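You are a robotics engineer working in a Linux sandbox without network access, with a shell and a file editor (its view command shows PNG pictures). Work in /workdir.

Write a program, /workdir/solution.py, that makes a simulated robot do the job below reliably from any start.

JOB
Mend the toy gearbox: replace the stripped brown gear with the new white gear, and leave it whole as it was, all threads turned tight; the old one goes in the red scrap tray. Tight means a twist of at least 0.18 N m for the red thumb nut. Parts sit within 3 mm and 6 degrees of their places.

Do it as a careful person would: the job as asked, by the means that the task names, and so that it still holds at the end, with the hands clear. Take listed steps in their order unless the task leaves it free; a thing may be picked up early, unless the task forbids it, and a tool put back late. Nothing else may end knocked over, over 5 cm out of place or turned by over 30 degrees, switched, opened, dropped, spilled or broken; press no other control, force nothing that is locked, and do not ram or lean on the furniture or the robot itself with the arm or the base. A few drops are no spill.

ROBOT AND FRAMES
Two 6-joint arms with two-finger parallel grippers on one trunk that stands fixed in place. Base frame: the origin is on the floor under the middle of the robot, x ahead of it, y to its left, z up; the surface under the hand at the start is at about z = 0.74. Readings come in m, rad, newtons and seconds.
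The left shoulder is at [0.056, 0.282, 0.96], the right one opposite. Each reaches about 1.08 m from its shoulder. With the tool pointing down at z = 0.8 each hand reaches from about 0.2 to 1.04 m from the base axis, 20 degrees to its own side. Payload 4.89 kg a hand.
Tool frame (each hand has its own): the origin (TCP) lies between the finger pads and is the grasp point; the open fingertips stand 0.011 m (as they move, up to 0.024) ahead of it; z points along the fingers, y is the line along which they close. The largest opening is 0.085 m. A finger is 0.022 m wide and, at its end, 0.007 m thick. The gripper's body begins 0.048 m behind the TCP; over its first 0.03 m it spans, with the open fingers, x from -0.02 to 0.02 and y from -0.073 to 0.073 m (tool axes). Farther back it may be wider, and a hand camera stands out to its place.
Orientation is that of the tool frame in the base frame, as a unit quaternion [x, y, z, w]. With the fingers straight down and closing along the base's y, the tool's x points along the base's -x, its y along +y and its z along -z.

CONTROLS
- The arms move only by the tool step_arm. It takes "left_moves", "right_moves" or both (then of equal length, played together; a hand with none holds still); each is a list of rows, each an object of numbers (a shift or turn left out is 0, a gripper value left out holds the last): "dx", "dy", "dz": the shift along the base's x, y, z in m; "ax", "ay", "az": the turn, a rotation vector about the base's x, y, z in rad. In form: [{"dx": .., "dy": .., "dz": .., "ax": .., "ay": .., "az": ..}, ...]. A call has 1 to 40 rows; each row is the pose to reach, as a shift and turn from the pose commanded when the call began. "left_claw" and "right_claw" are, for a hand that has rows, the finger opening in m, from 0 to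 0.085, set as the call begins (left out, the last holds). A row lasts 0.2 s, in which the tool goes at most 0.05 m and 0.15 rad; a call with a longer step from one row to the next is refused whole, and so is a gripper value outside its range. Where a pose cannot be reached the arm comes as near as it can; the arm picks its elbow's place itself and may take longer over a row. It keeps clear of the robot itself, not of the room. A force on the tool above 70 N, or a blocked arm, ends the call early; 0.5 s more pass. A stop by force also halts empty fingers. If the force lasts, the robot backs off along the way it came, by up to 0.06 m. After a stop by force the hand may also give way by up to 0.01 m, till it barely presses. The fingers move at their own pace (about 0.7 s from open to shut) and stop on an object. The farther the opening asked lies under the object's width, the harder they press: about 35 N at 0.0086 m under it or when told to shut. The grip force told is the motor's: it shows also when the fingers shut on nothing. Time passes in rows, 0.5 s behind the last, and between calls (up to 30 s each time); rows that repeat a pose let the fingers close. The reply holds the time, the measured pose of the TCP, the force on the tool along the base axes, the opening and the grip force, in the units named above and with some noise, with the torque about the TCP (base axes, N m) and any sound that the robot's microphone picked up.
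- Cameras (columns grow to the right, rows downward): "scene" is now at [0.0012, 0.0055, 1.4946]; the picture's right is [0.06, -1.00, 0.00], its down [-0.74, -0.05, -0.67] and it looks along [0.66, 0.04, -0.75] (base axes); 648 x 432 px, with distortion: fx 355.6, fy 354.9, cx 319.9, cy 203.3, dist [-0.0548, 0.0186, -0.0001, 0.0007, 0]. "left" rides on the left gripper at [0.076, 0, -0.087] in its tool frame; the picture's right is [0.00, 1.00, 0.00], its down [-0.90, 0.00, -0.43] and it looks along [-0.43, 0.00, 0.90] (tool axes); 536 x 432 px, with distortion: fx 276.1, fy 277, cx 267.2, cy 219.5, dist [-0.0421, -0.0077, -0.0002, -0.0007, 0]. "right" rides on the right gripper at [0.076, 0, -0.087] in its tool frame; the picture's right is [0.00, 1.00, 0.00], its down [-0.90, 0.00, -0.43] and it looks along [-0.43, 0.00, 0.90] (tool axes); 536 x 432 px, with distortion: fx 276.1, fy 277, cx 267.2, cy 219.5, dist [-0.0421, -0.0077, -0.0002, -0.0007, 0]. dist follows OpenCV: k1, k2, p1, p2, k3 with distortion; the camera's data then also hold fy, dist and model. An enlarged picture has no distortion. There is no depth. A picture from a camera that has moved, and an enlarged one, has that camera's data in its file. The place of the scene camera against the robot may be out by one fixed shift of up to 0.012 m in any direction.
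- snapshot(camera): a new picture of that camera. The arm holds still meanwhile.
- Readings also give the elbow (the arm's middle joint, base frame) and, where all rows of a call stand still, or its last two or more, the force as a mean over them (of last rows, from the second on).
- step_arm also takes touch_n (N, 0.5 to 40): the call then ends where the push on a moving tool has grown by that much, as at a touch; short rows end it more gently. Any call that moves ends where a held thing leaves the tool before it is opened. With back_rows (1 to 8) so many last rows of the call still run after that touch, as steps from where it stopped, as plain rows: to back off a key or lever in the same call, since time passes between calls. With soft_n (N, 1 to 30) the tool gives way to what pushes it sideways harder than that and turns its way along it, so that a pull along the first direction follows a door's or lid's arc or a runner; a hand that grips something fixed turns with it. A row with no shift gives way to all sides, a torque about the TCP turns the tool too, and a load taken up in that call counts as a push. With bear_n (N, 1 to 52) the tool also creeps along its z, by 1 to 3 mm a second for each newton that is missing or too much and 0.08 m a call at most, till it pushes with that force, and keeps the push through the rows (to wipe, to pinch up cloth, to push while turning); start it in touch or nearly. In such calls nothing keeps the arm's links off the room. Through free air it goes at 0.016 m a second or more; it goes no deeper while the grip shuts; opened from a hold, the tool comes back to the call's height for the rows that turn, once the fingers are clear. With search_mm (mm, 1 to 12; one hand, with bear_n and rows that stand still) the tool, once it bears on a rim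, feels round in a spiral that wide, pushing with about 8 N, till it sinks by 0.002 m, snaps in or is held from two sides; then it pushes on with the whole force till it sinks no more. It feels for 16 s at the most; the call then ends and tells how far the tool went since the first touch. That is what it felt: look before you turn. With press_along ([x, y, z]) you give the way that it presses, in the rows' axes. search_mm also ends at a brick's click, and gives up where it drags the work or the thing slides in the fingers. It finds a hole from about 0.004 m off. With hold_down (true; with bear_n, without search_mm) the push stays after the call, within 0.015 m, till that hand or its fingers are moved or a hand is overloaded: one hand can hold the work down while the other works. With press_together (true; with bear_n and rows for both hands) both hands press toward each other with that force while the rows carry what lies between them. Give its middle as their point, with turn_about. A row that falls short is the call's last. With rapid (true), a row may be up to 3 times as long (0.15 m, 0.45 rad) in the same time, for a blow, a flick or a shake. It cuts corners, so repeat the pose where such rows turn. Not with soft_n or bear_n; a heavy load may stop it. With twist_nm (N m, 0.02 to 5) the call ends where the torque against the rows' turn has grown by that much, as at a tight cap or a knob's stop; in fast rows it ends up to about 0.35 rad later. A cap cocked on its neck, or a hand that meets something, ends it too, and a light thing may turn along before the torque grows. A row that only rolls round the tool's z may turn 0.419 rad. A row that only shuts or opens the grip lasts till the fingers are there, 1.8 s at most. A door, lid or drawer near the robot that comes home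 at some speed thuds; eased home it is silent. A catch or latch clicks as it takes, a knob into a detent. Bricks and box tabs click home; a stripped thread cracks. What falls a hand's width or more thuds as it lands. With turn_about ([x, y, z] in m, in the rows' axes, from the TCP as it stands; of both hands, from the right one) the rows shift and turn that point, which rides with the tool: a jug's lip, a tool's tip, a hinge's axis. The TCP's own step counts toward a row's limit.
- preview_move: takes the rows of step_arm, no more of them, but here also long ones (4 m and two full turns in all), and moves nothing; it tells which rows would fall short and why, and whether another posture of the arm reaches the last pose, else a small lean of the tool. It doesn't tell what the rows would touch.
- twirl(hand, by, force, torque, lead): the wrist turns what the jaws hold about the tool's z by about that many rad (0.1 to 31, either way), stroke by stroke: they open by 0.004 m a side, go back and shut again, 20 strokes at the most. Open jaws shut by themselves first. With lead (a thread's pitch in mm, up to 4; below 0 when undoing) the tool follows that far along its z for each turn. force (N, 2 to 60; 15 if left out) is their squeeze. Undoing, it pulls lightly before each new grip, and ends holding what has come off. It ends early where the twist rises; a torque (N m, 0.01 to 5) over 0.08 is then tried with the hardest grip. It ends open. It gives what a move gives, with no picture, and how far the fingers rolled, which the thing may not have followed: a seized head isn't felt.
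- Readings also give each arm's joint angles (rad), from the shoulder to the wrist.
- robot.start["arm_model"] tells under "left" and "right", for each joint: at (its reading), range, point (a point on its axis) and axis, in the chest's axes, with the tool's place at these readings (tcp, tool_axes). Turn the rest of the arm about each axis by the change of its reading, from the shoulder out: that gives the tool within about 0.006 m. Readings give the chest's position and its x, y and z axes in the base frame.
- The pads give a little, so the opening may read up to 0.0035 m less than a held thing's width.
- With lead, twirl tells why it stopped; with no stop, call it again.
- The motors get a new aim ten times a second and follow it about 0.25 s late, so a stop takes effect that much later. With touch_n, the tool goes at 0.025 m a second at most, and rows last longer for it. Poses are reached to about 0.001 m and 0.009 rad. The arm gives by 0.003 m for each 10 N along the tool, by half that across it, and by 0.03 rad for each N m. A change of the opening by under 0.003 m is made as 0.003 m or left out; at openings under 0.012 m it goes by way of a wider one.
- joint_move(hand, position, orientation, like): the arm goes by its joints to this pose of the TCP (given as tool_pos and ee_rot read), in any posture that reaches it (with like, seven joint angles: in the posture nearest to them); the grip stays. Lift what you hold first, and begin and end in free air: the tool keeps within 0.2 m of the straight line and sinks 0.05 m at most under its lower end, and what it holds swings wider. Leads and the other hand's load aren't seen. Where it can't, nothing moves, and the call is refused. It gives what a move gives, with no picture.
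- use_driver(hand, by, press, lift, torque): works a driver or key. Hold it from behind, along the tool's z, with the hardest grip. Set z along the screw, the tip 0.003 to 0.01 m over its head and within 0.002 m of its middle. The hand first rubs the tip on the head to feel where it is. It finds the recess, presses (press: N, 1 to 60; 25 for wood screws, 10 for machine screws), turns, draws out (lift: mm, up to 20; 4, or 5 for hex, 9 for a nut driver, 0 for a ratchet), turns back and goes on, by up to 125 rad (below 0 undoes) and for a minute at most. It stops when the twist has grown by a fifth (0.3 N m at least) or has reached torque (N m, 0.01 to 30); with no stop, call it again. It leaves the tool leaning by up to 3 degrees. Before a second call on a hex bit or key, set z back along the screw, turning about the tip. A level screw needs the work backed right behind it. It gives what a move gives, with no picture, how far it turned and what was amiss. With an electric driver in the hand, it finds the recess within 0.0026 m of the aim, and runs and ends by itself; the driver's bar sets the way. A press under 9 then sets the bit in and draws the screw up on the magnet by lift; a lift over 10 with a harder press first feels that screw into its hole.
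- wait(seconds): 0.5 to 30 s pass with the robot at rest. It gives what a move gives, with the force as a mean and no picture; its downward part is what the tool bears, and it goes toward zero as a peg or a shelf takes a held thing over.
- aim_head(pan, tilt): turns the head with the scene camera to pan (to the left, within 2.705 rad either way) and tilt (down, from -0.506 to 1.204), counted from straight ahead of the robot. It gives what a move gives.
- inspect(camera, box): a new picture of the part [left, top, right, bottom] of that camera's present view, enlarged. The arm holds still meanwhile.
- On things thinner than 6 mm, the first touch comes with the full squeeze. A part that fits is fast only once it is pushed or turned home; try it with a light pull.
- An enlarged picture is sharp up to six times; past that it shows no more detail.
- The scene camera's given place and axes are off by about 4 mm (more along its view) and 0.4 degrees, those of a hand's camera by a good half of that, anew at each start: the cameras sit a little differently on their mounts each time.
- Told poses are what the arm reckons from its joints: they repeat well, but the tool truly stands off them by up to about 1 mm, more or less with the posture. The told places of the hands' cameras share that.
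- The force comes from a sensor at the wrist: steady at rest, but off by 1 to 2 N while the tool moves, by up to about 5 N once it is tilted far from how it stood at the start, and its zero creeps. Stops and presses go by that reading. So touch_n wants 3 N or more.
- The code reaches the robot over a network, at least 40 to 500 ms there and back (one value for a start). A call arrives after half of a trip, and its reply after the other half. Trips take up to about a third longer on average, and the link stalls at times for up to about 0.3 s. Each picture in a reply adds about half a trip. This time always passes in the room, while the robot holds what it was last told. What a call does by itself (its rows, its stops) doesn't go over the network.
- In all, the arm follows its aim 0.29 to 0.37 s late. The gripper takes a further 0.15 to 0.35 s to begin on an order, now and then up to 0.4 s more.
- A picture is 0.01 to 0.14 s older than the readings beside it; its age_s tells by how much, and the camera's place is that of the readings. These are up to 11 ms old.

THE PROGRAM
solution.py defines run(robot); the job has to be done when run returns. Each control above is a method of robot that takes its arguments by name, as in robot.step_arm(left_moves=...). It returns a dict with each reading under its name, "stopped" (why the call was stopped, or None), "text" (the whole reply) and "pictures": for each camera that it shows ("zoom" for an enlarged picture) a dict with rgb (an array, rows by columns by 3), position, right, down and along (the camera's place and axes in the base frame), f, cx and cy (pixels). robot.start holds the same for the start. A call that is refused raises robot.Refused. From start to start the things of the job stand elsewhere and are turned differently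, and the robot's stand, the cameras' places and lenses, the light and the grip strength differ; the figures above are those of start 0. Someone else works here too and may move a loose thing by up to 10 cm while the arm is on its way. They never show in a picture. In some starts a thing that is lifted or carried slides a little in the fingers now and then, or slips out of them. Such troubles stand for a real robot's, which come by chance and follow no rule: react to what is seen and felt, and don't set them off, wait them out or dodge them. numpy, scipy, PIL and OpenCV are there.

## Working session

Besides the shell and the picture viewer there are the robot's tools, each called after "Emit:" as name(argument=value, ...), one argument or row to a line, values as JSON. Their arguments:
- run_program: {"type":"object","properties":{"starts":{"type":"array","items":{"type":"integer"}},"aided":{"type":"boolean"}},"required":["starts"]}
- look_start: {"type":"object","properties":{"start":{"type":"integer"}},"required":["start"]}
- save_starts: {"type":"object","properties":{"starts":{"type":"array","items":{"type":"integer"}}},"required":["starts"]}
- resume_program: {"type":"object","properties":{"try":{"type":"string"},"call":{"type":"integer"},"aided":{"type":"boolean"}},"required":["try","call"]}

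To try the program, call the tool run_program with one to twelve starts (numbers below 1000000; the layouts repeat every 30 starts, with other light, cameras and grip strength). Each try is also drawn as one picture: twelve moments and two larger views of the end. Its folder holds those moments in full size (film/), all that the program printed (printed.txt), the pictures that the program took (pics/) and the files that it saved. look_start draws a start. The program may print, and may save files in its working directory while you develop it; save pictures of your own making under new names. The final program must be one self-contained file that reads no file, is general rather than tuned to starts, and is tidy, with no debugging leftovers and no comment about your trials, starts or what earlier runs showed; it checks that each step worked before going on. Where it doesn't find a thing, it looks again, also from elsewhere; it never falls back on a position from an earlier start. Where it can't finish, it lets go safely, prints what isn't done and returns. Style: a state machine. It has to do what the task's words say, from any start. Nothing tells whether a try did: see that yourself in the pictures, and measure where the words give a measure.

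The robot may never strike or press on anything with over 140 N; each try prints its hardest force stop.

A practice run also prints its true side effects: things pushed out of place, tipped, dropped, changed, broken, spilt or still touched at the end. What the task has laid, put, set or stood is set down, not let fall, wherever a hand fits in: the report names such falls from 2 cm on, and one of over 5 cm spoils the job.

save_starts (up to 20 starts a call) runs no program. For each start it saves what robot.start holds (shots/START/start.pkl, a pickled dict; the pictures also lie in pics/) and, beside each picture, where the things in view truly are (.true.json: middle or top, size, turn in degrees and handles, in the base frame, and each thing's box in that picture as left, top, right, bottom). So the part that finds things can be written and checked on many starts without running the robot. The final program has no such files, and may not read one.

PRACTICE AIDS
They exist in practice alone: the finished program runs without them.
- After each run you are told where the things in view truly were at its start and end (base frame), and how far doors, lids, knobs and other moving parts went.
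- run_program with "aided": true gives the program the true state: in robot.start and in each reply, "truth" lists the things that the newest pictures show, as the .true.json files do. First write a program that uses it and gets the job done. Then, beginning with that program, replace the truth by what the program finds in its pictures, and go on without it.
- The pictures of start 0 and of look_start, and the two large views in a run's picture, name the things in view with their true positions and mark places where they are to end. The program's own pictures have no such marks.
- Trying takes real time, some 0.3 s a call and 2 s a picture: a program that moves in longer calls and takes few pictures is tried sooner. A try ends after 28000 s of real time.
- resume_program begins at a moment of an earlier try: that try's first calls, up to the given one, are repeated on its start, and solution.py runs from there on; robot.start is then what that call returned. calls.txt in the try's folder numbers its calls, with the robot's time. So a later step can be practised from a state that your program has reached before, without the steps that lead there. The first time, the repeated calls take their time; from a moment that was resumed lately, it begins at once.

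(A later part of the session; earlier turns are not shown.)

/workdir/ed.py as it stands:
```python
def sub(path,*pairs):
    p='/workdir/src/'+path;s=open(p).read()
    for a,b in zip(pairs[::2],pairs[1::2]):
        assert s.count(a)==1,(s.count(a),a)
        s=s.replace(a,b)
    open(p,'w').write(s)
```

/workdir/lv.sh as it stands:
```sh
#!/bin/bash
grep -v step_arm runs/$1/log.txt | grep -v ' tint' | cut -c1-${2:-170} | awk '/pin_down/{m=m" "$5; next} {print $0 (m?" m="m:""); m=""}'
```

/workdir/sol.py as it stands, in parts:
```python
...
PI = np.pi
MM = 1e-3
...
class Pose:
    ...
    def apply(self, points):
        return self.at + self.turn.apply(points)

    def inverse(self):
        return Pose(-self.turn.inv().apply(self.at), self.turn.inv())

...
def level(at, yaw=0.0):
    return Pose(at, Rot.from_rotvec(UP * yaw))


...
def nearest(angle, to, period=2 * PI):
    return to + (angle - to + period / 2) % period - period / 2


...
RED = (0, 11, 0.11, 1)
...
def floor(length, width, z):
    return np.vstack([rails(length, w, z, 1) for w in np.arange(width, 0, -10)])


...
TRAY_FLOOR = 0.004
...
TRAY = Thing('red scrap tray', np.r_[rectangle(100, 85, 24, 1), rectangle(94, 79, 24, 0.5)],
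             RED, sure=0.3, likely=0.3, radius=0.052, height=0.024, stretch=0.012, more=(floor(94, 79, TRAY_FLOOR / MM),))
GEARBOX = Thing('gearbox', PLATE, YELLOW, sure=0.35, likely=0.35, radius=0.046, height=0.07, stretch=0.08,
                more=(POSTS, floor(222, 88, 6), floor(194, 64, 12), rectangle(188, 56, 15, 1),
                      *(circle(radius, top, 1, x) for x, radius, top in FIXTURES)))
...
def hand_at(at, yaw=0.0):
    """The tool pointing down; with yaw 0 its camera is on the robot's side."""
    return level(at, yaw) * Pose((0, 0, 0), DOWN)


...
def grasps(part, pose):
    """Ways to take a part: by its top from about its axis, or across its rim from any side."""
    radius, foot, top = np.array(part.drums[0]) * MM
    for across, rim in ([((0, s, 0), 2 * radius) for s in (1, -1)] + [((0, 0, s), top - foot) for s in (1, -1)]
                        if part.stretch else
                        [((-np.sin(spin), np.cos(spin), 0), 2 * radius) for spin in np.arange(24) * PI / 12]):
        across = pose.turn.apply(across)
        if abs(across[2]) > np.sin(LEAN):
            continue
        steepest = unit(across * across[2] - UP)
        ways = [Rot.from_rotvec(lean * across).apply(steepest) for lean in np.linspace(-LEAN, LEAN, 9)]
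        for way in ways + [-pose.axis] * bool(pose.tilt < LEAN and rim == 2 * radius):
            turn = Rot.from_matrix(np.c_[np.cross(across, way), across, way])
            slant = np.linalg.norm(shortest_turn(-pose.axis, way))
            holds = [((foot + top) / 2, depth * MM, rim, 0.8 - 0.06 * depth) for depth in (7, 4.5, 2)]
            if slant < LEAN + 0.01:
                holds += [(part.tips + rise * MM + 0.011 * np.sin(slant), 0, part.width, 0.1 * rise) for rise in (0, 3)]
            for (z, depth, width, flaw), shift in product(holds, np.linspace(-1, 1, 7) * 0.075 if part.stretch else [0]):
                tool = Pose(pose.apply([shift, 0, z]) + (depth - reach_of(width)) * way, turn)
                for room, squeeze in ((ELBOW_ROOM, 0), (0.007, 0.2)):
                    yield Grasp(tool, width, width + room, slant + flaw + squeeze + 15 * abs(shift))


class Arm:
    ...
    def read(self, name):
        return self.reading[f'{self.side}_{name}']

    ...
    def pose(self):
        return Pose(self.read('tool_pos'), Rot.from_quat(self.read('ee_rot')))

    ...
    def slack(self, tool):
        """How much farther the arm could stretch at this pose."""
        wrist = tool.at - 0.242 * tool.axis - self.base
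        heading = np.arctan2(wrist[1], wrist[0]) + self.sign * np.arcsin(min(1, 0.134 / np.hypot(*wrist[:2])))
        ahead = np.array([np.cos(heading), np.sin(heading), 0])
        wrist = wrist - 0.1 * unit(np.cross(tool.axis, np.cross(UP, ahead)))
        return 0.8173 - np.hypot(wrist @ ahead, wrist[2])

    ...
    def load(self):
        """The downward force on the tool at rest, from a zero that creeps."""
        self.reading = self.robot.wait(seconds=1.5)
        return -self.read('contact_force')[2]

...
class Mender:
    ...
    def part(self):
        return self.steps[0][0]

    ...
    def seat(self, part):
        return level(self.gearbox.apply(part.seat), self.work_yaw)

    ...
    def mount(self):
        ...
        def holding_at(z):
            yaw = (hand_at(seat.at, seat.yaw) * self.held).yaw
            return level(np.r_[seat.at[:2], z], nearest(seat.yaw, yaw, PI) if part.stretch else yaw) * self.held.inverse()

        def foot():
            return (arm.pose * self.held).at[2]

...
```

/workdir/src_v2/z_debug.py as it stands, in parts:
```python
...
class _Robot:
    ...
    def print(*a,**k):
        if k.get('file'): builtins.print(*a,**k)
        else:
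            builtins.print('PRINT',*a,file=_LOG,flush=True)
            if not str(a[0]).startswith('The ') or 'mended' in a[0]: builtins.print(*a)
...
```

```bash
cd /workdir && sed -n 1,70p runs/030_start65/log.txt | cut -c1-260; echo; for s in 62 82; do ./lv.sh 030_start$s | grep -B6 -A8 recover; done
```

```text
   0.0 STATE locate red thumb nut 
   1.8       step_arm 1 {'right_claw': 0.085} [ 516.  -221.3 1034.3] F [-0.1, -0.2, 0.0] w 85.1  
   6.2       step_arm 18 {} [ 349.8 -619.9 1080.5] F [0.4, 0.5, -0.1] w 85.1  
   6.2 STATE survey red thumb nut 
  10.1       step_arm 15 {'left_claw': 0.085} [ 788.2  -27.9 1000.2] F [-0.1, 0.5, 0.0] w 85.1  
  10.1    pin_down v0 match 0.78 [869.13 -31.46 740.  ] tilt 0.0
  10.1   SURVEY err [-2.87 -1.46  0.  ] tilt 0.0/0 yaw -90.3/-90.0 at [0.872, -0.03, 0.776]
  10.1 STATE calibrate red thumb nut 
  12.5       step_arm 4 {} [838.4 -25.  929.5] F [-0.2, -0.2, 0.5] w 85.1  
  12.5    pin_down v1 match 0.86 [870.45 -30.48 796.33] tilt 0.0
  14.6       step_arm 4 {} [860.7 -27.2 835.6] F [-0.3, 0.2, 0.4] w 85.1  
  14.6    pin_down v2 match 0.85 [871.08 -30.43 796.19] tilt 0.0
  19.2       step_arm 17 {} [860.5 -26.7 835.2] F [-0.2, -0.3, 0.4] w 85.1  
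  19.2    pin_down v3 match 0.84 [870.95 -31.08 795.99] tilt 0.0
  21.1       step_arm 3 {} [838.3  18.7 859.1] F [-0.2, -0.2, 0.3] w 85.1  
  21.1    pin_down v4 match 0.88 [870.51 -31.62 796.76] tilt 0.0
  22.9       step_arm 3 {} [850.4 -20.8 900.5] F [0.0, 0.3, 0.6] w 85.1  
  22.9    pin_down v5 match 0.90 [870.94 -31.73 796.89] tilt 0.0
  31.1       step_arm 35 {} [849.8 -20.8 899.8] F [0.0, -0.2, 0.2] w 85.1  
  31.1    pin_down v6 match 0.90 [871.91 -30.57 796.  ] tilt 0.0
  33.1       step_arm 3 {} [827.2 -73.6 860.2] F [-0.4, -0.2, 0.6] w 85.1  
  33.1    pin_down v7 match 0.87 [871.84 -30.25 796.27] tilt 0.0
  35.0       step_arm 3 {} [859.9 -26.9 834.9] F [0.1, -0.4, 0.6] w 85.1  
  35.0    pin_down v8 match 0.88 [871.97 -30.68 795.8 ] tilt 0.0
  39.0       step_arm 35 {'left_claw': 0.0} [862.  -27.1 838.3] F [0.1, 0.1, 0.1] w 0.0   left hand out of reach, approached as far as the arm can: row 14 (row 14: joint 3 at its end (1 is at the shoulder); short by 0.003 m and 0.07 rad)
  39.0 STATE recover red thumb nut the hand did not get there
PRINT Trying again: the hand did not get there.
  40.9       step_arm 5 {} [855.3 -22.7 868.3] F [0.3, -0.2, 0.3] w 0.0  
  40.9 STATE survey red thumb nut 
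  43.1       step_arm 7 {'left_claw': 0.085} [ 789.5  -31.7 1000.5] F [0.1, 0.0, 0.2] w 85.1  
  43.1    pin_down v9 match 0.79 [869.46 -31.49 740.  ] tilt 0.0
  43.1   SURVEY err [-2.54 -1.49  0.  ] tilt 0.0/0 yaw -90.3/-90.0 at [0.872, -0.03, 0.776]
  43.1 STATE calibrate red thumb nut 
  45.6       step_arm 4 {} [836.8 -24.4 929.6] F [-0.1, 0.0, 0.2] w 85.1  
  45.6    pin_down v10 match 0.86 [870.56 -30.6  796.25] tilt 0.0
  47.6       step_arm 4 {} [858.7 -25.8 835.1] F [-0.2, -0.3, -0.3] w 85.1  
  47.6    pin_down v11 match 0.84 [871.21 -30.41 796.07] tilt 0.0
  52.3       step_arm 17 {} [859.2 -25.7 834.9] F [-0.1, -0.5, 0.3] w 85.1  
  52.3    pin_down v12 match 0.83 [870.86 -31.23 795.79] tilt 0.0
  54.2       step_arm 3 {} [839.4  18.8 860.5] F [-0.5, -0.4, -0.2] w 85.1  
  54.2    pin_down v13 match 0.86 [870.32 -31.63 796.97] tilt 0.0
  56.1       step_arm 3 {} [848.6 -20.3 899.3] F [-0.1, 0.0, 0.2] w 85.1  
  56.1    pin_down v14 match 0.91 [870.84 -31.89 796.15] tilt 0.0
  64.4       step_arm 35 {} [848.1 -19.7 900.3] F [-0.1, 0.3, 0.0] w 85.1  
  64.4    pin_down v15 match 0.90 [871.59 -30.36 796.12] tilt 0.0
  66.3       step_arm 3 {} [826.7 -72.  860.2] F [-0.1, 0.0, 0.3] w 85.1  
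  66.3    pin_down v16 match 0.88 [871.92 -30.15 796.44] tilt 0.0
  68.2       step_arm 3 {} [858.6 -26.3 834.8] F [-0.4, -0.3, 0.0] w 85.1  
  68.2    pin_down v17 match 0.89 [871.75 -30.79 796.02] tilt 0.0
  73.3       step_arm 35 {'left_claw': 0.0} [863.1 -26.9 841.1] F [-0.1, -0.4, 0.3] w 0.0   left hand out of reach, approached as far as the arm can: row 19 (row 19: joint 3 at its end (1 is at the shoulder); short by 0.003 m and 0.07 rad)
  73.3 STATE recover red thumb nut the hand did not get there
PRINT Trying again: the hand did not get there.
  75.1       step_arm 5 {} [856.  -23.2 871.2] F [0.1, 0.2, -0.2] w 0.0  
  75.1 STATE survey red thumb nut 
  77.2       step_arm 6 {'left_claw': 0.085} [ 789.8  -31.8 1000.5] F [-0.1, -0.2, 0.0] w 85.1  
  77.2    pin_down v18 match 0.77 [869.92 -31.44 740.  ] tilt 0.0
  77.2   SURVEY err [-2.08 -1.44  0.  ] tilt 0.0/0 yaw -90.2/-90.0 at [0.872, -0.03, 0.776]
  77.2 STATE calibrate red thumb nut 
  79.8       step_arm 4 {} [837.9 -24.  929.5] F [-0.4, 0.2, 0.4] w 85.1  
  79.8    pin_down v19 match 0.86 [870.44 -30.21 796.4 ] tilt 0.0
  81.8       step_arm 4 {} [858.5 -25.8 834.9] F [0.4, 0.1, 0.3] w 85.1  
  81.8    pin_down v20 match 0.83 [871.07 -30.47 796.03] tilt 0.0
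  86.5       step_arm 17 {} [859.8 -25.6 834.8] F [0.2, -0.6, 0.4] w 85.1  
  86.5    pin_down v21 match 0.83 [870.71 -31.17 796.02] tilt 0.0
  88.4       step_arm 3 {} [840.2  18.4 860.6] F [0.1, -0.3, 0.2] w 85.1  
  88.4    pin_down v22 match 0.89 [870.55 -31.79 796.99] tilt 0.0
  90.2       step_arm 3 {} [848.3 -20.1 899.1] F [0.3, -0.2, -0.1] w 85.1  
  90.2    pin_down v23 match 0.90 [870.25 -31.49 795.77] tilt 0.0
  98.5       step_arm 35 {} [849.1 -19.3 900.4] F [0.2, -0.1, 0.6] w 85.1  
  98.5    pin_down v24 match 0.90 [871.93 -30.18 795.8 ] tilt 0.0

 435.4 STATE prepare blue gear 
 437.7   POSTS err [-1.05 -0.03 -0.3 ] tilt 0.0/0 yaw -89.6/-90.0 at [0.772, 0.02, 0.776] m= 0.83
 437.7 STATE seek blue gear 
 441.0   RECOG blue gear err [-0.64 -0.25  0.2 ] tilt 0.0/0 yaw 90.2/-90.0 at [0.67, -0.05, 0.756] m= 0.53
 441.0 STATE pick_up blue gear 
 441.0   PLAN blue gear at [-101.59  -70.23    0.  ] lean [0. 0.] yaw 90 w 18/34 held [ 0.    0.   46.21] [ 0.  0. -1.] intr 0.0 low 22.5
 447.8 STATE recover blue gear the fingers missed the blue gear
PRINT Trying again: the fingers missed the blue gear.
 449.8 STATE prepare blue gear 
 452.9   POSTS err [-0.77  0.23 -0.3 ] tilt 0.0/0 yaw -89.5/-90.0 at [0.772, 0.02, 0.776] m= 0.84
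 452.9 STATE seek blue gear 
 456.2   NORECOG blue gear truth ([0.67, -0.115, 0.756], 0, -90.0) m= 0.04
 478.1   STUDY blue gear clue [-102.  -135.6] err [-1.22 -0.37  0.27] tilt 0.2/0 yaw 68.9/-90.0 at [0.67, -0.115, 0.756] m= 0.33
 490.5   RECOG blue gear err [-1.15 -0.21  0.2 ] tilt 0.0/0 yaw 68.9/-90.0 at [0.67, -0.115, 0.756] m= 0.50
 490.5 STATE pick_up blue gear 
 373.8   POSTS err [-0.29 -0.35  0.2 ] tilt 0.0/0 yaw -90.3/-90.0 at [0.722, -0.03, 0.776] m= 0.88
 373.8 STATE seek new white gear 
 378.4   RECOG new white gear err [-0.85 -0.35  0.2 ] tilt 0.0/0 yaw 0.0/54.0 at [0.602, -0.06, 0.751] m= 0.43
 383.1   RECOG new white gear err [-0.42 -0.62  0.2 ] tilt 0.0/0 yaw 0.0/54.0 at [0.602, -0.06, 0.751] m= 0.44
 383.1 STATE pick_up new white gear 
 383.1   PLAN new white gear at [-120.13  -30.28    0.  ] lean [0. 0.] yaw 90 w 16/32 held [-0.    0.   33.26] [ 0. -0. -1.] intr 0.0 low 9.5
 388.9 STATE recover new white gear the fingers missed the new white gear
PRINT Trying again: the fingers missed the new white gear.
 390.7 STATE prepare new white gear 
 393.6   POSTS err [-0.38 -0.21  0.2 ] tilt 0.0/0 yaw -90.3/-90.0 at [0.722, -0.03, 0.776] m= 0.91
 393.6 STATE seek new white gear 
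 396.2   NORECOG new white gear truth ([0.641, -0.089, 0.751], 0, 52.0) m= 0.05
 416.1   STUDY new white gear clue [-81.6 -60. ] err [ 0.02 -0.21 -0.47] tilt 0.1/0 yaw -113.6/52.0 at [0.641, -0.089, 0.751] m= 0.35
 428.0   RECOG new white gear err [-0.02 -0.34  0.2 ] tilt 0.0/0 yaw -113.6/52.0 at [0.641, -0.089, 0.751] m= 0.44
 428.0 STATE pick_up new white gear 
```

```bash
cd /workdir && cat > t28.py <<'E'
import pickle,numpy as np,glob
from sol import *
class R: pass
r=R(); r.start=pickle.load(open(sorted(glob.glob('shots/*/start.pkl'))[0],'rb'))
A=[Arm(r,'right'),Arm(r,'left')]
for x in (.622,.672,.772,.822,.872,.922):
    print(x,[ '%4.0f/%4.0f'%tuple(1e3*a.slack(hand_at([x,y,.862])) for a in A) for y in (.07,.02,-.03,-.08,-.13,-.18,-.23,-.28)])
E
python3 t28.py; awk 'length>120{print FILENAME": "FNR": "length}' src/[a-d]_*.py; python3 -m pyflakes sol.py 2>&1 | head; python3 -m pycodestyle --max-line-length=120 sol.py 2>&1 | head
```

```text
0.622 [' 168/ 250', ' 199/ 223', ' 229/ 193', ' 256/ 161', ' 280/ 127', ' 301/  92', ' 318/  55', ' 332/  17']
0.672 [' 130/ 208', ' 160/ 182', ' 187/ 154', ' 213/ 123', ' 235/  91', ' 255/  57', ' 271/  22', ' 284/ -15']
0.772 ['  50/ 120', '  77/  97', ' 102/  72', ' 125/  44', ' 145/  15', ' 162/ -17', ' 176/ -49', ' 187/ -84']
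0.822 ['   8/  75', '  34/  53', '  58/  29', '  80/   3', '  98/ -25', ' 115/ -55', ' 128/ -87', ' 139/-120']
0.872 [' -34/  30', '  -9/   9', '  14/ -14', '  34/ -39', '  52/ -66', '  67/ -95', '  80/-125', '  90/-157']
0.922 [' -77/ -16', ' -53/ -36', ' -32/ -58', ' -12/ -82', '   5/-108', '  20/-135', '  32/-165', '  41/-195']
src/a_head.py: 205: 122
src/c_arm.py: 66: 121
src/d_job.py: 522: 122
python3.13: No module named pyflakes
python3.13: No module named pycodestyle
```

```bash
cd /workdir && ls my pics | head -60; ls runs | head -30; grep -il leaflet runs/*/printed.txt 2>/dev/null | head
```

```text
my:
a.png
g1.png
s3a.png
s3b.png
scenes0.png
scenes1.png

pics:
002_start1
004_start0
005_start0
006_start0
007_start0
008_start0
009_start0
010_start0
011_start0
012_start0
013_start0
014_start1
014_start5
015_start1
016_start11
016_start14
016_start19
016_start2
016_start25
016_start28
016_start3
016_start4
016_start6
016_start7
016_start8
016_start9
017_start3
018_start0
018_start1
018_start11
```

View /workdir/runs/030_start62/film.png

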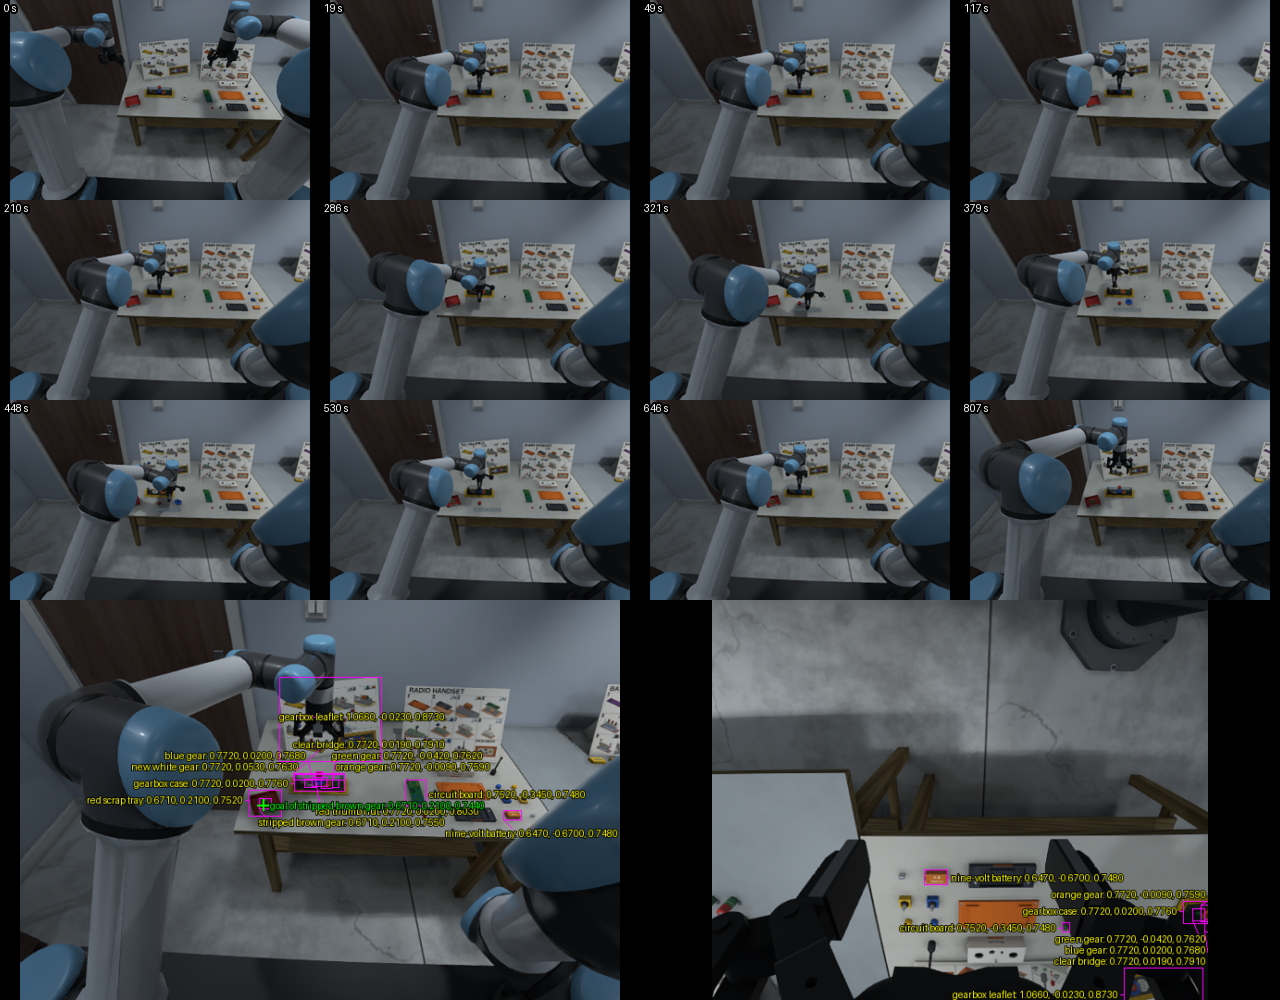

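```bash
cd /workdir && grep -l -i leaflet x*.py t*.py 2>/dev/null; ls runs | head -12; ls runs/002*/pics pics/002_start1 2>/dev/null | head -30; python3 -c "
from PIL import Image
import glob
for f in sorted(glob.glob('my/*.png')): print(f, Image.open(f).size)"
```

```text
002_start1
004_start0
005_start0
006_start0
007_start0
008_start0
009_start0
010_start0
011_start0
012_start0
013_start0
014_start1
runs/002_start1/pics:
000_left.json
000_left.png
000_right.json
000_right.png
000_scene.json
000_scene.png
my/a.png (1712, 694)
my/g1.png (1608, 804)
my/s3a.png (1926, 1560)
my/s3b.png (1988, 1610)
my/scenes0.png (1944, 1650)
my/scenes1.png (1944, 1650)
```

View /workdir/my/a.png

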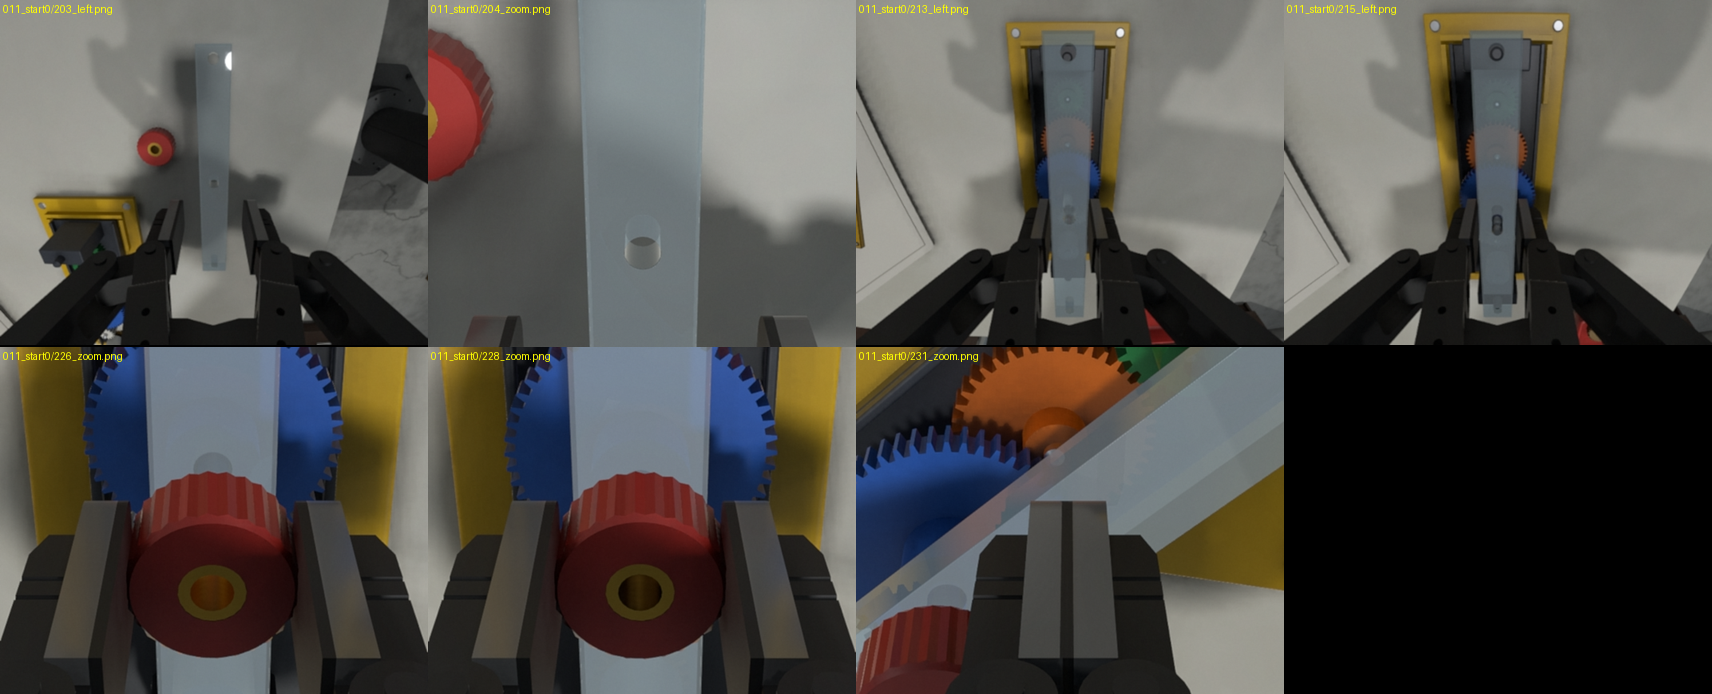

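```bash
cd /workdir && ls pics/004_start0 runs/004_start0 runs/004_start0/pics 2>/dev/null | head -50; cat runs/004_start0/calls.txt | head -20 | cut -c1-200
```

```text
runs/004_start0:
calls.txt
film
film.png
pics
printed.txt
solution.py

runs/004_start0/pics:
000_left.json
000_left.png
000_right.json
000_right.png
000_scene.json
000_scene.png
002_zoom.json
002_zoom.png
003_zoom.json
003_zoom.png
004_zoom.json
004_zoom.png
005_zoom.json
005_zoom.png
006_zoom.json
006_zoom.png
007_zoom.json
007_zoom.png
008_zoom.json
008_zoom.png
009_zoom.json
009_zoom.png
012_left.json
012_left.png
013_zoom.json
013_zoom.png
015_left.json
015_left.png
016_zoom.json
016_zoom.png
019_left.json
019_left.png
1 2.1 s step_arm
2 2.2 s inspect
3 2.4 s inspect
4 2.6 s inspect
5 2.8 s inspect
6 3.0 s inspect
7 3.2 s inspect
8 3.4 s inspect
9 3.6 s inspect
10 7.0 s step_arm
11 7.1 s snapshot
12 7.3 s inspect
13 9.9 s step_arm
14 10.1 s snapshot
15 10.3 s inspect
16 13.4 s step_arm
17 13.6 s snapshot
```

```bash
cd /workdir && python3 -c "
from PIL import Image
import glob
fs=sorted(glob.glob('runs/004_start0/pics/00[2-9]_zoom.png'))
im=Image.new('RGB',(648*3,432*3))
for i,f in enumerate(fs): im.paste(Image.open(f).resize((648,432)),(648*(i%3),432*(i//3)))
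im.save('my/leaf.png')"
```

```text
(no output)
```

View /workdir/my/leaf.png

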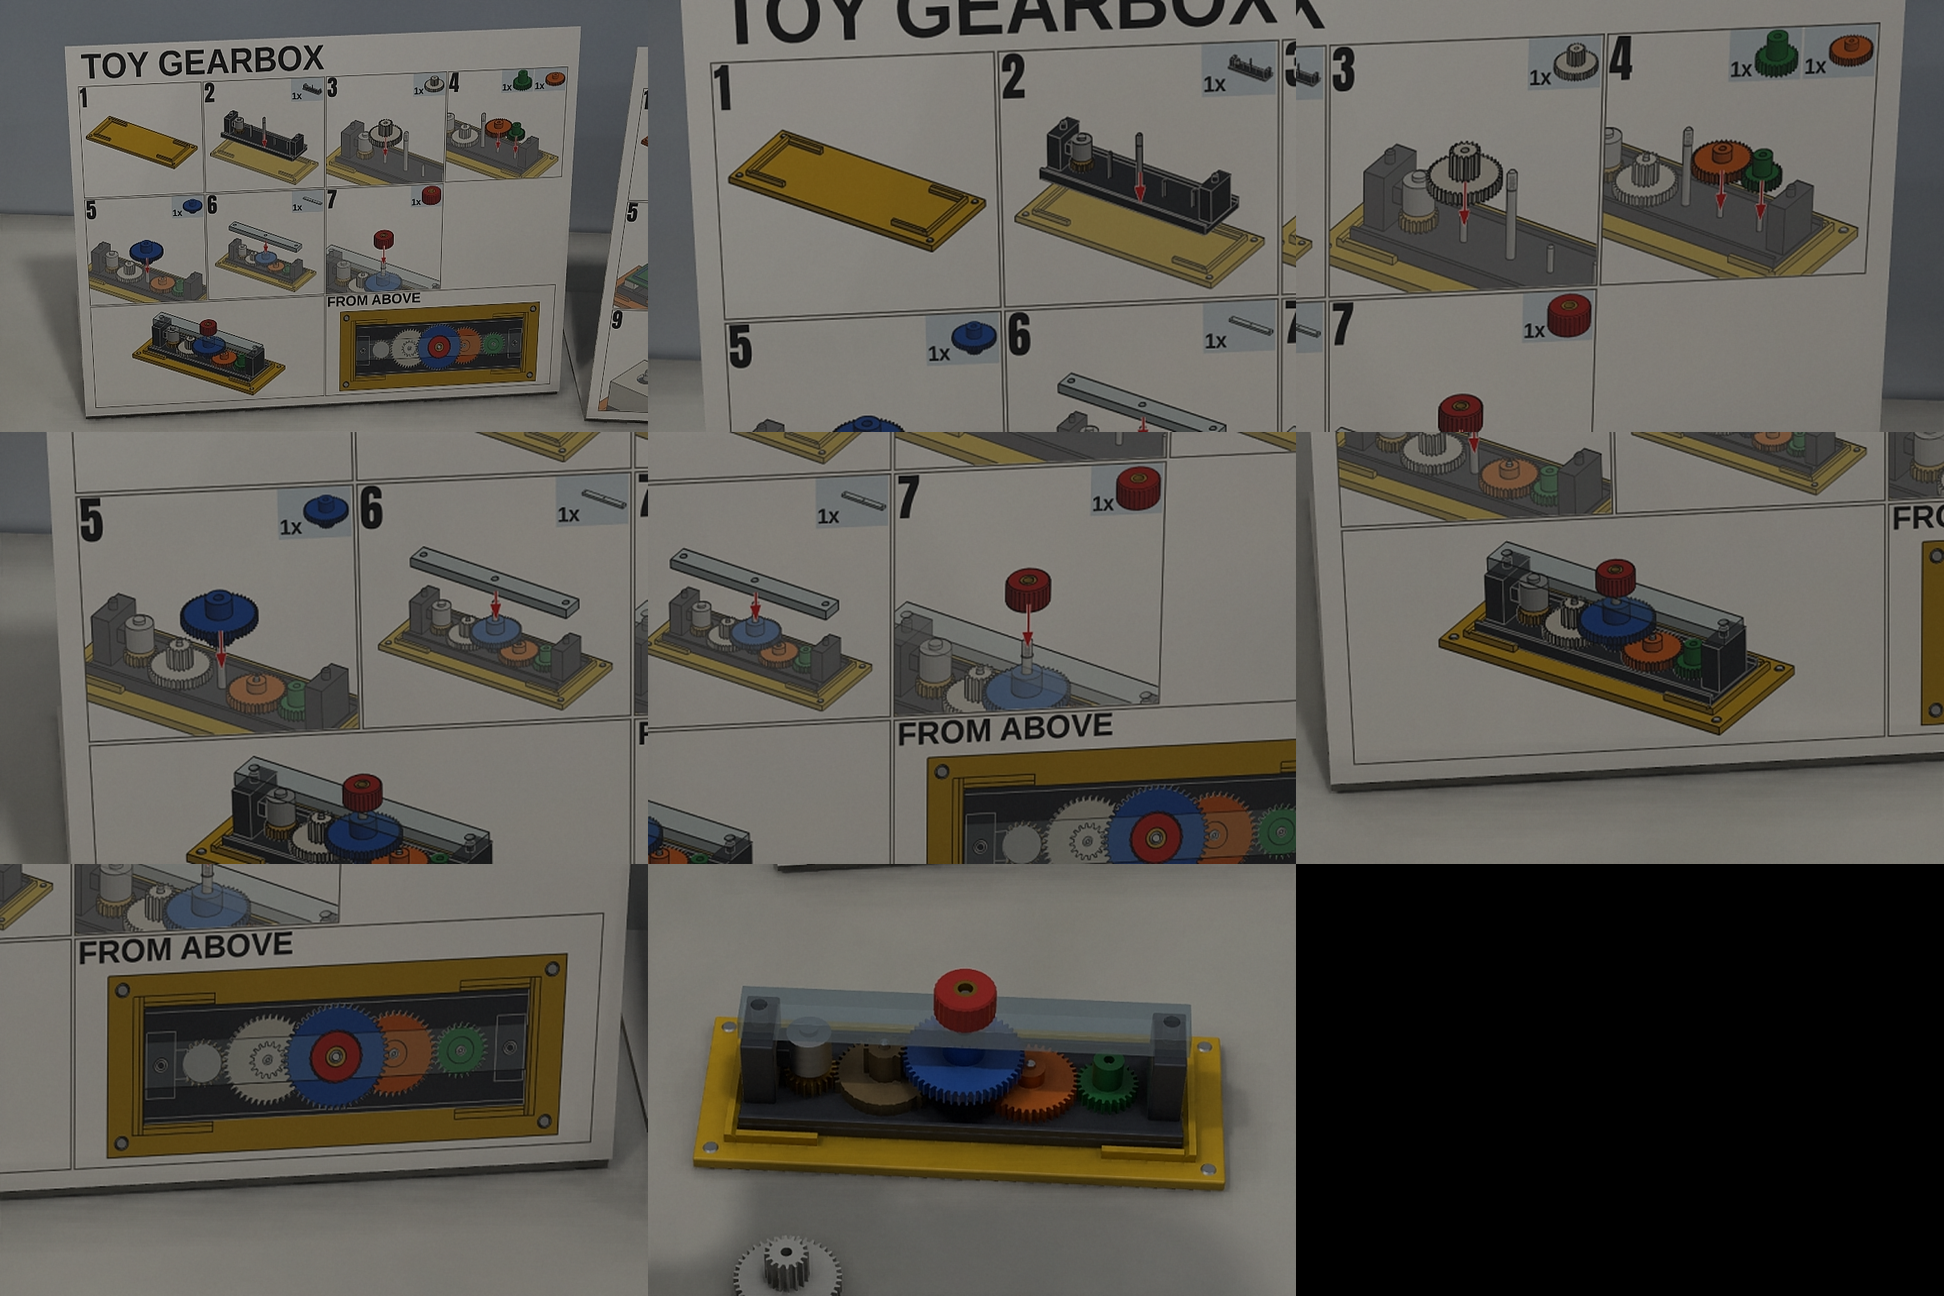

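```bash
cd /workdir && python3 - <<'E'
from ed import sub
sub('a_head.py',
"""             RED, sure=0.3, likely=0.3, radius=0.052, height=0.024, stretch=0.012, more=(floor(94, 79, TRAY_FLOOR / MM),))
""",
"""             RED, sure=0.3, likely=0.3, radius=0.052, height=0.024, stretch=0.012,
             more=(floor(94, 79, TRAY_FLOOR / MM),))
""")
sub('c_arm.py',
"""    radius, foot, top = np.array(part.drums[0]) * MM
    for across, rim in ([((0, s, 0), 2 * radius) for s in (1, -1)] + [((0, 0, s), top - foot) for s in (1, -1)]
                        if part.stretch else
                        [((-np.sin(spin), np.cos(spin), 0), 2 * radius) for spin in np.arange(24) * PI / 12]):
        across = pose.turn.apply(across)
""",
"""    radius, foot, top = np.array(part.drums[0]) * MM
    if part.stretch:
        closings = [((0, s, 0), 2 * radius) for s in (1, -1)] + [((0, 0, s), top - foot) for s in (1, -1)]
        shifts = np.linspace(-0.075, 0.075, 7)
    else:
        closings = [((-np.sin(spin), np.cos(spin), 0), 2 * radius) for spin in np.arange(24) * PI / 12]
        shifts = [0.0]
    for across, rim in closings:
        across = pose.turn.apply(across)
""",
"product(holds, np.linspace(-1, 1, 7) * 0.075 if part.stretch else [0]):", "product(holds, shifts):")
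sub('d_job.py',
"""            yaw = (hand_at(seat.at, seat.yaw) * self.held).yaw
            return level(np.r_[seat.at[:2], z], nearest(seat.yaw, yaw, PI) if part.stretch else yaw) * self.held.inverse()
""",
"""            yaw = (hand_at(seat.at, seat.yaw) * self.held).yaw
            if part.stretch:
                yaw = nearest(seat.yaw, yaw, PI)
            return level(np.r_[seat.at[:2], z], yaw) * self.held.inverse()
""")
E
./mk.sh debug; awk 'length>120{print FILENAME": "FNR": "length}' sol.py
python3 - <<'E'
import ast,re
s=open('/workdir/sol.py').read();t=ast.parse(s)
names=set()
for n in ast.walk(t):
    if isinstance(n,(ast.FunctionDef,ast.ClassDef)): names.add(n.name)
    if isinstance(n,(ast.Import,ast.ImportFrom)): names|={a.asname or a.name for a in n.names}
    if isinstance(n,ast.Name) and isinstance(n.ctx,ast.Store): names.add(n.id)
    if isinstance(n,ast.Attribute) and isinstance(n.ctx,ast.Store): names.add(n.attr)
    if isinstance(n,ast.arg): names.add(n.arg)
print('used once:',[n for n in names if len(re.findall(r'\b%s\b'%n,s))<2])
print('blank runs',[s[:m.start()].count('\n') for m in re.finditer(r'\n{4,}',s)], 'trailing',re.findall(r'.*[ \t]\n',s))
for m in re.finditer(r'\n*# -{20,}.*\n*',s): print(repr(m.group()[:4]),repr(m.group()[-24:]))
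E
```

```text
1314 sol.py
used once: ['__mul__']
blank runs [] trailing []
'\n\n\n#' '------------- geometry\n\n'
'\n\n\n#' '----------- the things\n\n'
'\n\n\n#' '--------------- seeing\n\n'
'\n\n\n#' '-------------- the arm\n\n'
'\n\n\n#' '-------------- the job\n\n'
'# --' "getting one's bearings\n\n"
'# --' 'oing about and looking\n\n'
'# --' 'ing and leaving a part\n\n'
'# --' '-- one step of the job\n\n'
```

Emit:
run_program(
  starts=[50,35,54,80,84,95],
  aided=true,
)

```text
start 50: the program ran to its end; ended at 789 s after 202 calls; force stops 0; side effects: none; picture: runs/031_start50/film.png
truly, at the start (base frame, m): gearbox case middle [0.672, -0.13, 0.776], turned -90.0 degrees; new white gear middle [0.577, -0.295, 0.751], turned -10.0 degrees; orange gear middle [0.672, -0.158, 0.759], turned -90.0 degrees; green gear middle [0.672, -0.191, 0.762], turned -90.0 degrees; blue gear middle [0.672, -0.13, 0.768], turned -90.0 degrees; clear bridge middle [0.672, -0.13, 0.791], turned -90.0 degrees; red thumb nut middle [0.672, -0.13, 0.803], turned -90.0 degrees; stripped brown gear middle [0.672, -0.096, 0.763], turned -90.0 degrees; scrap tray top [0.53, 0.068, 0.744], turned -90.0 degrees; red scrap tray middle [0.53, 0.068, 0.752], turned -90.0 degrees; circuit board middle [0.652, -0.495, 0.748], turned 0.0 degrees; red lamp lens middle [0.537, -0.505, 0.747], turned -90.0 degrees; green power button middle [0.537, -0.56, 0.752], turned -90.0 degrees; handset cover middle [0.777, -0.68, 0.76], turned -90.0 degrees; handset case middle [0.547, -0.68, 0.748], turned -90.0 degrees; handset leaflet middle [0.941, -0.68, 0.873], turned -90.0 degrees
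truly, at the end (base frame, m): gearbox case middle [0.672, -0.13, 0.776], turned -90.0 degrees; new white gear middle [0.672, -0.097, 0.763], turned -9.0 degrees; orange gear middle [0.672, -0.159, 0.759], turned -89.0 degrees; green gear middle [0.672, -0.192, 0.762], turned -90.0 degrees; blue gear middle [0.672, -0.13, 0.768], turned -90.0 degrees; clear bridge middle [0.672, -0.13, 0.791], turned -90.0 degrees; red thumb nut middle [0.672, -0.13, 0.803], turned 75.0 degrees; stripped brown gear middle [0.53, 0.068, 0.755], turned -89.0 degrees; scrap tray top [0.53, 0.068, 0.744], turned -90.0 degrees; red scrap tray middle [0.53, 0.068, 0.752], turned -90.0 degrees; gearbox leaflet middle [0.965, -0.156, 0.873], turned -79.0 degrees; circuit board middle [0.652, -0.495, 0.748], turned 0.0 degrees
The gearbox is mended.
VERDICT ok t=788 []

start 35: the program ran to its end; ended at 702 s after 192 calls; force stops 0; side effects: none; picture: runs/031_start35/film.png
truly, at the start (base frame, m): gearbox case middle [0.872, -0.03, 0.776], turned -90.0 degrees; new white gear middle [0.806, -0.239, 0.751], turned 180.0 degrees; orange gear middle [0.872, -0.059, 0.759], turned -90.0 degrees; green gear middle [0.872, -0.092, 0.762], turned -90.0 degrees; blue gear middle [0.872, -0.03, 0.768], turned -90.0 degrees; clear bridge middle [0.872, -0.03, 0.791], turned -90.0 degrees; red thumb nut middle [0.872, -0.03, 0.803], turned -90.0 degrees; stripped brown gear middle [0.872, 0.003, 0.763], turned -90.0 degrees; scrap tray top [0.971, 0.005, 0.744], turned -179.0 degrees; red lamp lens middle [0.737, -0.405, 0.747], turned -90.0 degrees; green power button middle [0.737, -0.46, 0.752], turned -90.0 degrees; circuit board middle [0.852, -0.395,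 0.748], turned 0.0 degrees; handset case middle [0.747, -0.58, 0.748], turned -90.0 degrees
truly, at the end (base frame, m): gearbox case middle [0.872, -0.03, 0.776], turned -90.0 degrees; new white gear middle [0.872, 0.003, 0.763], turned 180.0 degrees; orange gear middle [0.872, -0.059, 0.759], turned -90.0 degrees; green gear middle [0.872, -0.092, 0.762], turned -89.0 degrees; blue gear middle [0.873, -0.03, 0.768], turned -89.0 degrees; clear bridge middle [0.872, -0.031, 0.791], turned -90.0 degrees; red thumb nut middle [0.872, -0.03, 0.803], turned 72.0 degrees; stripped brown gear middle [0.966, 0.003, 0.755], turned 26.0 degrees; scrap tray top [0.971, 0.005, 0.744], turned -179.0 degrees; red scrap tray middle [0.971, 0.005, 0.752], turned -179.0 degrees; gearbox leaflet middle [1.191, 0.009, 0.873], turned -82.0 degrees; circuit board middle [0.852, -0.395, 0.748], turned 0.0 degrees
The gearbox is mended.
VERDICT ok t=701 []

start 54: the program ran to its end; ended at 746 s after 211 calls; force stops 0; side effects: none; picture: runs/031_start54/film.png
truly, at the start (base frame, m): gearbox case middle [0.772, -0.03, 0.776], turned -90.0 degrees; new white gear middle [0.874, -0.133, 0.751], turned -53.0 degrees; orange gear middle [0.772, -0.059, 0.759], turned -90.0 degrees; green gear middle [0.772, -0.092, 0.762], turned -90.0 degrees; blue gear middle [0.772, -0.03, 0.768], turned -90.0 degrees; clear bridge middle [0.772, -0.03, 0.791], turned -90.0 degrees; red thumb nut middle [0.772, -0.03, 0.803], turned -90.0 degrees; stripped brown gear middle [0.772, 0.003, 0.763], turned -90.0 degrees; scrap tray top [0.623, 0.1, 0.744], turned -87.0 degrees; red scrap tray middle [0.623, 0.1, 0.752], turned -87.0 degrees; red lamp lens middle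 [0.637, -0.405, 0.747], turned -90.0 degrees; green power button middle [0.637, -0.46, 0.752], turned -90.0 degrees; circuit board middle [0.752, -0.395, 0.748], turned 0.0 degrees
truly, at the end (base frame, m): gearbox case middle [0.772, -0.03, 0.776], turned -90.0 degrees; new white gear middle [0.772, 0.004, 0.763], turned -143.0 degrees; orange gear middle [0.772, -0.058, 0.759], turned -89.0 degrees; green gear middle [0.772, -0.091, 0.762], turned -89.0 degrees; blue gear middle [0.772, -0.03, 0.768], turned -88.0 degrees; clear bridge middle [0.772, -0.029, 0.791], turned -90.0 degrees; red thumb nut middle [0.772, -0.03, 0.803], turned 70.0 degrees; stripped brown gear middle [0.623, 0.101, 0.755], turned -89.0 degrees; scrap tray top [0.623, 0.1, 0.744], turned -87.0 degrees; red scrap tray middle [0.623, 0.1, 0.752], turned -87.0 degrees; gearbox leaflet middle [1.078, -0.012, 0.873], turned -87.0 degrees; circuit board middle [0.752, -0.395, 0.748], turned 0.0 degrees
Trying again: the fingers missed the blue gear.
The gearbox is mended.
VERDICT ok t=746 []

start 80: the program ran to its end; ended at 770 s after 201 calls; force stops 0; side effects: none; picture: runs/031_start80/film.png
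truly, at the start (base frame, m): gearbox case middle [0.672, -0.13, 0.776], turned -90.0 degrees; new white gear middle [0.577, -0.295, 0.751], turned -10.0 degrees; orange gear middle [0.672, -0.159, 0.759], turned -90.0 degrees; green gear middle [0.672, -0.192, 0.762], turned -90.0 degrees; blue gear middle [0.672, -0.13, 0.768], turned -90.0 degrees; clear bridge middle [0.672, -0.13, 0.791], turned -90.0 degrees; red thumb nut middle [0.672, -0.13, 0.803], turned -90.0 degrees; stripped brown gear middle [0.672, -0.097, 0.763], turned -90.0 degrees; scrap tray top [0.53, 0.068, 0.744], turned -90.0 degrees; red lamp lens middle [0.537, -0.505, 0.747], turned -90.0 degrees; circuit board middle [0.652, -0.495, 0.748], turned 0.0 degrees; green power button middle [0.537, -0.56, 0.752], turned -90.0 degrees; red scrap tray middle [0.53, 0.068, 0.752], turned -90.0 degrees; handset case middle [0.547, -0.68, 0.748], turned -90.0 degrees
truly, at the end (base frame, m): gearbox case middle [0.672, -0.13, 0.776], turned -90.0 degrees; new white gear middle [0.672, -0.096, 0.763], turned -9.0 degrees; orange gear middle [0.672, -0.158, 0.759], turned -89.0 degrees; green gear middle [0.672, -0.191, 0.762], turned -89.0 degrees; blue gear middle [0.672, -0.13, 0.768], turned -90.0 degrees; clear bridge middle [0.672, -0.13, 0.791], turned -90.0 degrees; red thumb nut middle [0.672, -0.13, 0.803], turned 79.0 degrees; stripped brown gear middle [0.53, 0.069, 0.755], turned -90.0 degrees; scrap tray top [0.53, 0.068, 0.744], turned -90.0 degrees; red scrap tray middle [0.53, 0.068, 0.752], turned -90.0 degrees; gearbox leaflet middle [0.965, -0.157, 0.873], turned -79.0 degrees; circuit board middle [0.652, -0.495, 0.748], turned 0.0 degrees
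The gearbox is mended.
VERDICT ok t=769 []

start 84: the program ran to its end; ended at 733 s after 192 calls; force stops 0; side effects: none; picture: runs/031_start84/film.png
truly, at the start (base frame, m): gearbox case middle [0.772, -0.03, 0.776], turned -90.0 degrees; new white gear middle [0.874, -0.133, 0.751], turned -53.0 degrees; orange gear middle [0.772, -0.058, 0.759], turned -90.0 degrees; green gear middle [0.772, -0.091, 0.762], turned -90.0 degrees; blue gear middle [0.772, -0.03, 0.768], turned -90.0 degrees; clear bridge middle [0.772, -0.03, 0.791], turned -90.0 degrees; red thumb nut middle [0.772, -0.03, 0.803], turned -90.0 degrees; stripped brown gear middle [0.772, 0.004, 0.763], turned -90.0 degrees; scrap tray top [0.623, 0.1, 0.744], turned -87.0 degrees; red lamp lens middle [0.637, -0.405, 0.747], turned -90.0 degrees; green power button middle [0.637, -0.46, 0.752], turned -90.0 degrees; circuit board middle [0.752, -0.395, 0.748], turned 0.0 degrees; handset case middle [0.647, -0.58, 0.748], turned -90.0 degrees; red scrap tray middle [0.623, 0.1, 0.752], turned -87.0 degrees; handset cover middle [0.877, -0.58, 0.76], turned -90.0 degrees
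truly, at the end (base frame, m): gearbox case middle [0.772, -0.03, 0.776], turned -90.0 degrees; new white gear middle [0.772, 0.004, 0.763], turned -143.0 degrees; orange gear middle [0.772, -0.058, 0.759], turned -89.0 degrees; green gear middle [0.773, -0.091, 0.762], turned -89.0 degrees; blue gear middle [0.772, -0.029, 0.768], turned -90.0 degrees; clear bridge middle [0.772, -0.029, 0.791], turned -90.0 degrees; red thumb nut middle [0.772, -0.03, 0.803], turned 75.0 degrees; stripped brown gear middle [0.623, 0.1, 0.755], turned -90.0 degrees; scrap tray top [0.623, 0.1, 0.744], turned -87.0 degrees; red scrap tray middle [0.623, 0.1, 0.752], turned -87.0 degrees; gearbox leaflet middle [1.078, -0.012, 0.873], turned -87.0 degrees; circuit board middle [0.752, -0.395, 0.748], turned 0.0 degrees
The gearbox is mended.
VERDICT ok t=733 []

start 95: the program ran to its end; ended at 741 s after 196 calls; force stops 0; side effects: none; picture: runs/031_start95/film.png
truly, at the start (base frame, m): gearbox case middle [0.872, -0.03, 0.776], turned -90.0 degrees; new white gear middle [0.806, -0.239, 0.751], turned 180.0 degrees; orange gear middle [0.872, -0.059, 0.759], turned -90.0 degrees; green gear middle [0.872, -0.092, 0.762], turned -90.0 degrees; blue gear middle [0.872, -0.03, 0.768], turned -90.0 degrees; clear bridge middle [0.872, -0.03, 0.791], turned -90.0 degrees; red thumb nut middle [0.872, -0.03, 0.803], turned -90.0 degrees; stripped brown gear middle [0.872, 0.003, 0.763], turned -90.0 degrees; scrap tray top [0.971, 0.005, 0.744], turned -179.0 degrees; red lamp lens middle [0.737, -0.405, 0.747], turned -90.0 degrees; green power button middle [0.737, -0.46, 0.752], turned -90.0 degrees; circuit board middle [0.852, -0.395,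 0.748], turned 0.0 degrees; handset case middle [0.747, -0.58, 0.748], turned -90.0 degrees; handset cover middle [0.977, -0.58, 0.76], turned -90.0 degrees; nine-volt battery middle [0.747, -0.72, 0.748], turned -90.0 degrees
truly, at the end (base frame, m): gearbox case middle [0.872, -0.03, 0.776], turned -90.0 degrees; new white gear middle [0.872, 0.004, 0.763], turned -179.0 degrees; orange gear middle [0.873, -0.058, 0.759], turned -89.0 degrees; green gear middle [0.872, -0.091, 0.762], turned -89.0 degrees; blue gear middle [0.872, -0.029, 0.768], turned -88.0 degrees; clear bridge middle [0.872, -0.03, 0.791], turned -89.0 degrees; red thumb nut middle [0.872, -0.03, 0.803], turned 71.0 degrees; stripped brown gear middle [0.969, 0.004, 0.755], turned 26.0 degrees; scrap tray top [0.97, 0.005, 0.744], turned -179.0 degrees; red scrap tray middle [0.97, 0.005, 0.752], turned -179.0 degrees; gearbox leaflet middle [1.191, 0.009, 0.873], turned -82.0 degrees; circuit board middle [0.852, -0.395, 0.748], turned 0.0 degrees
The gearbox is mended.
VERDICT ok t=740 []
```

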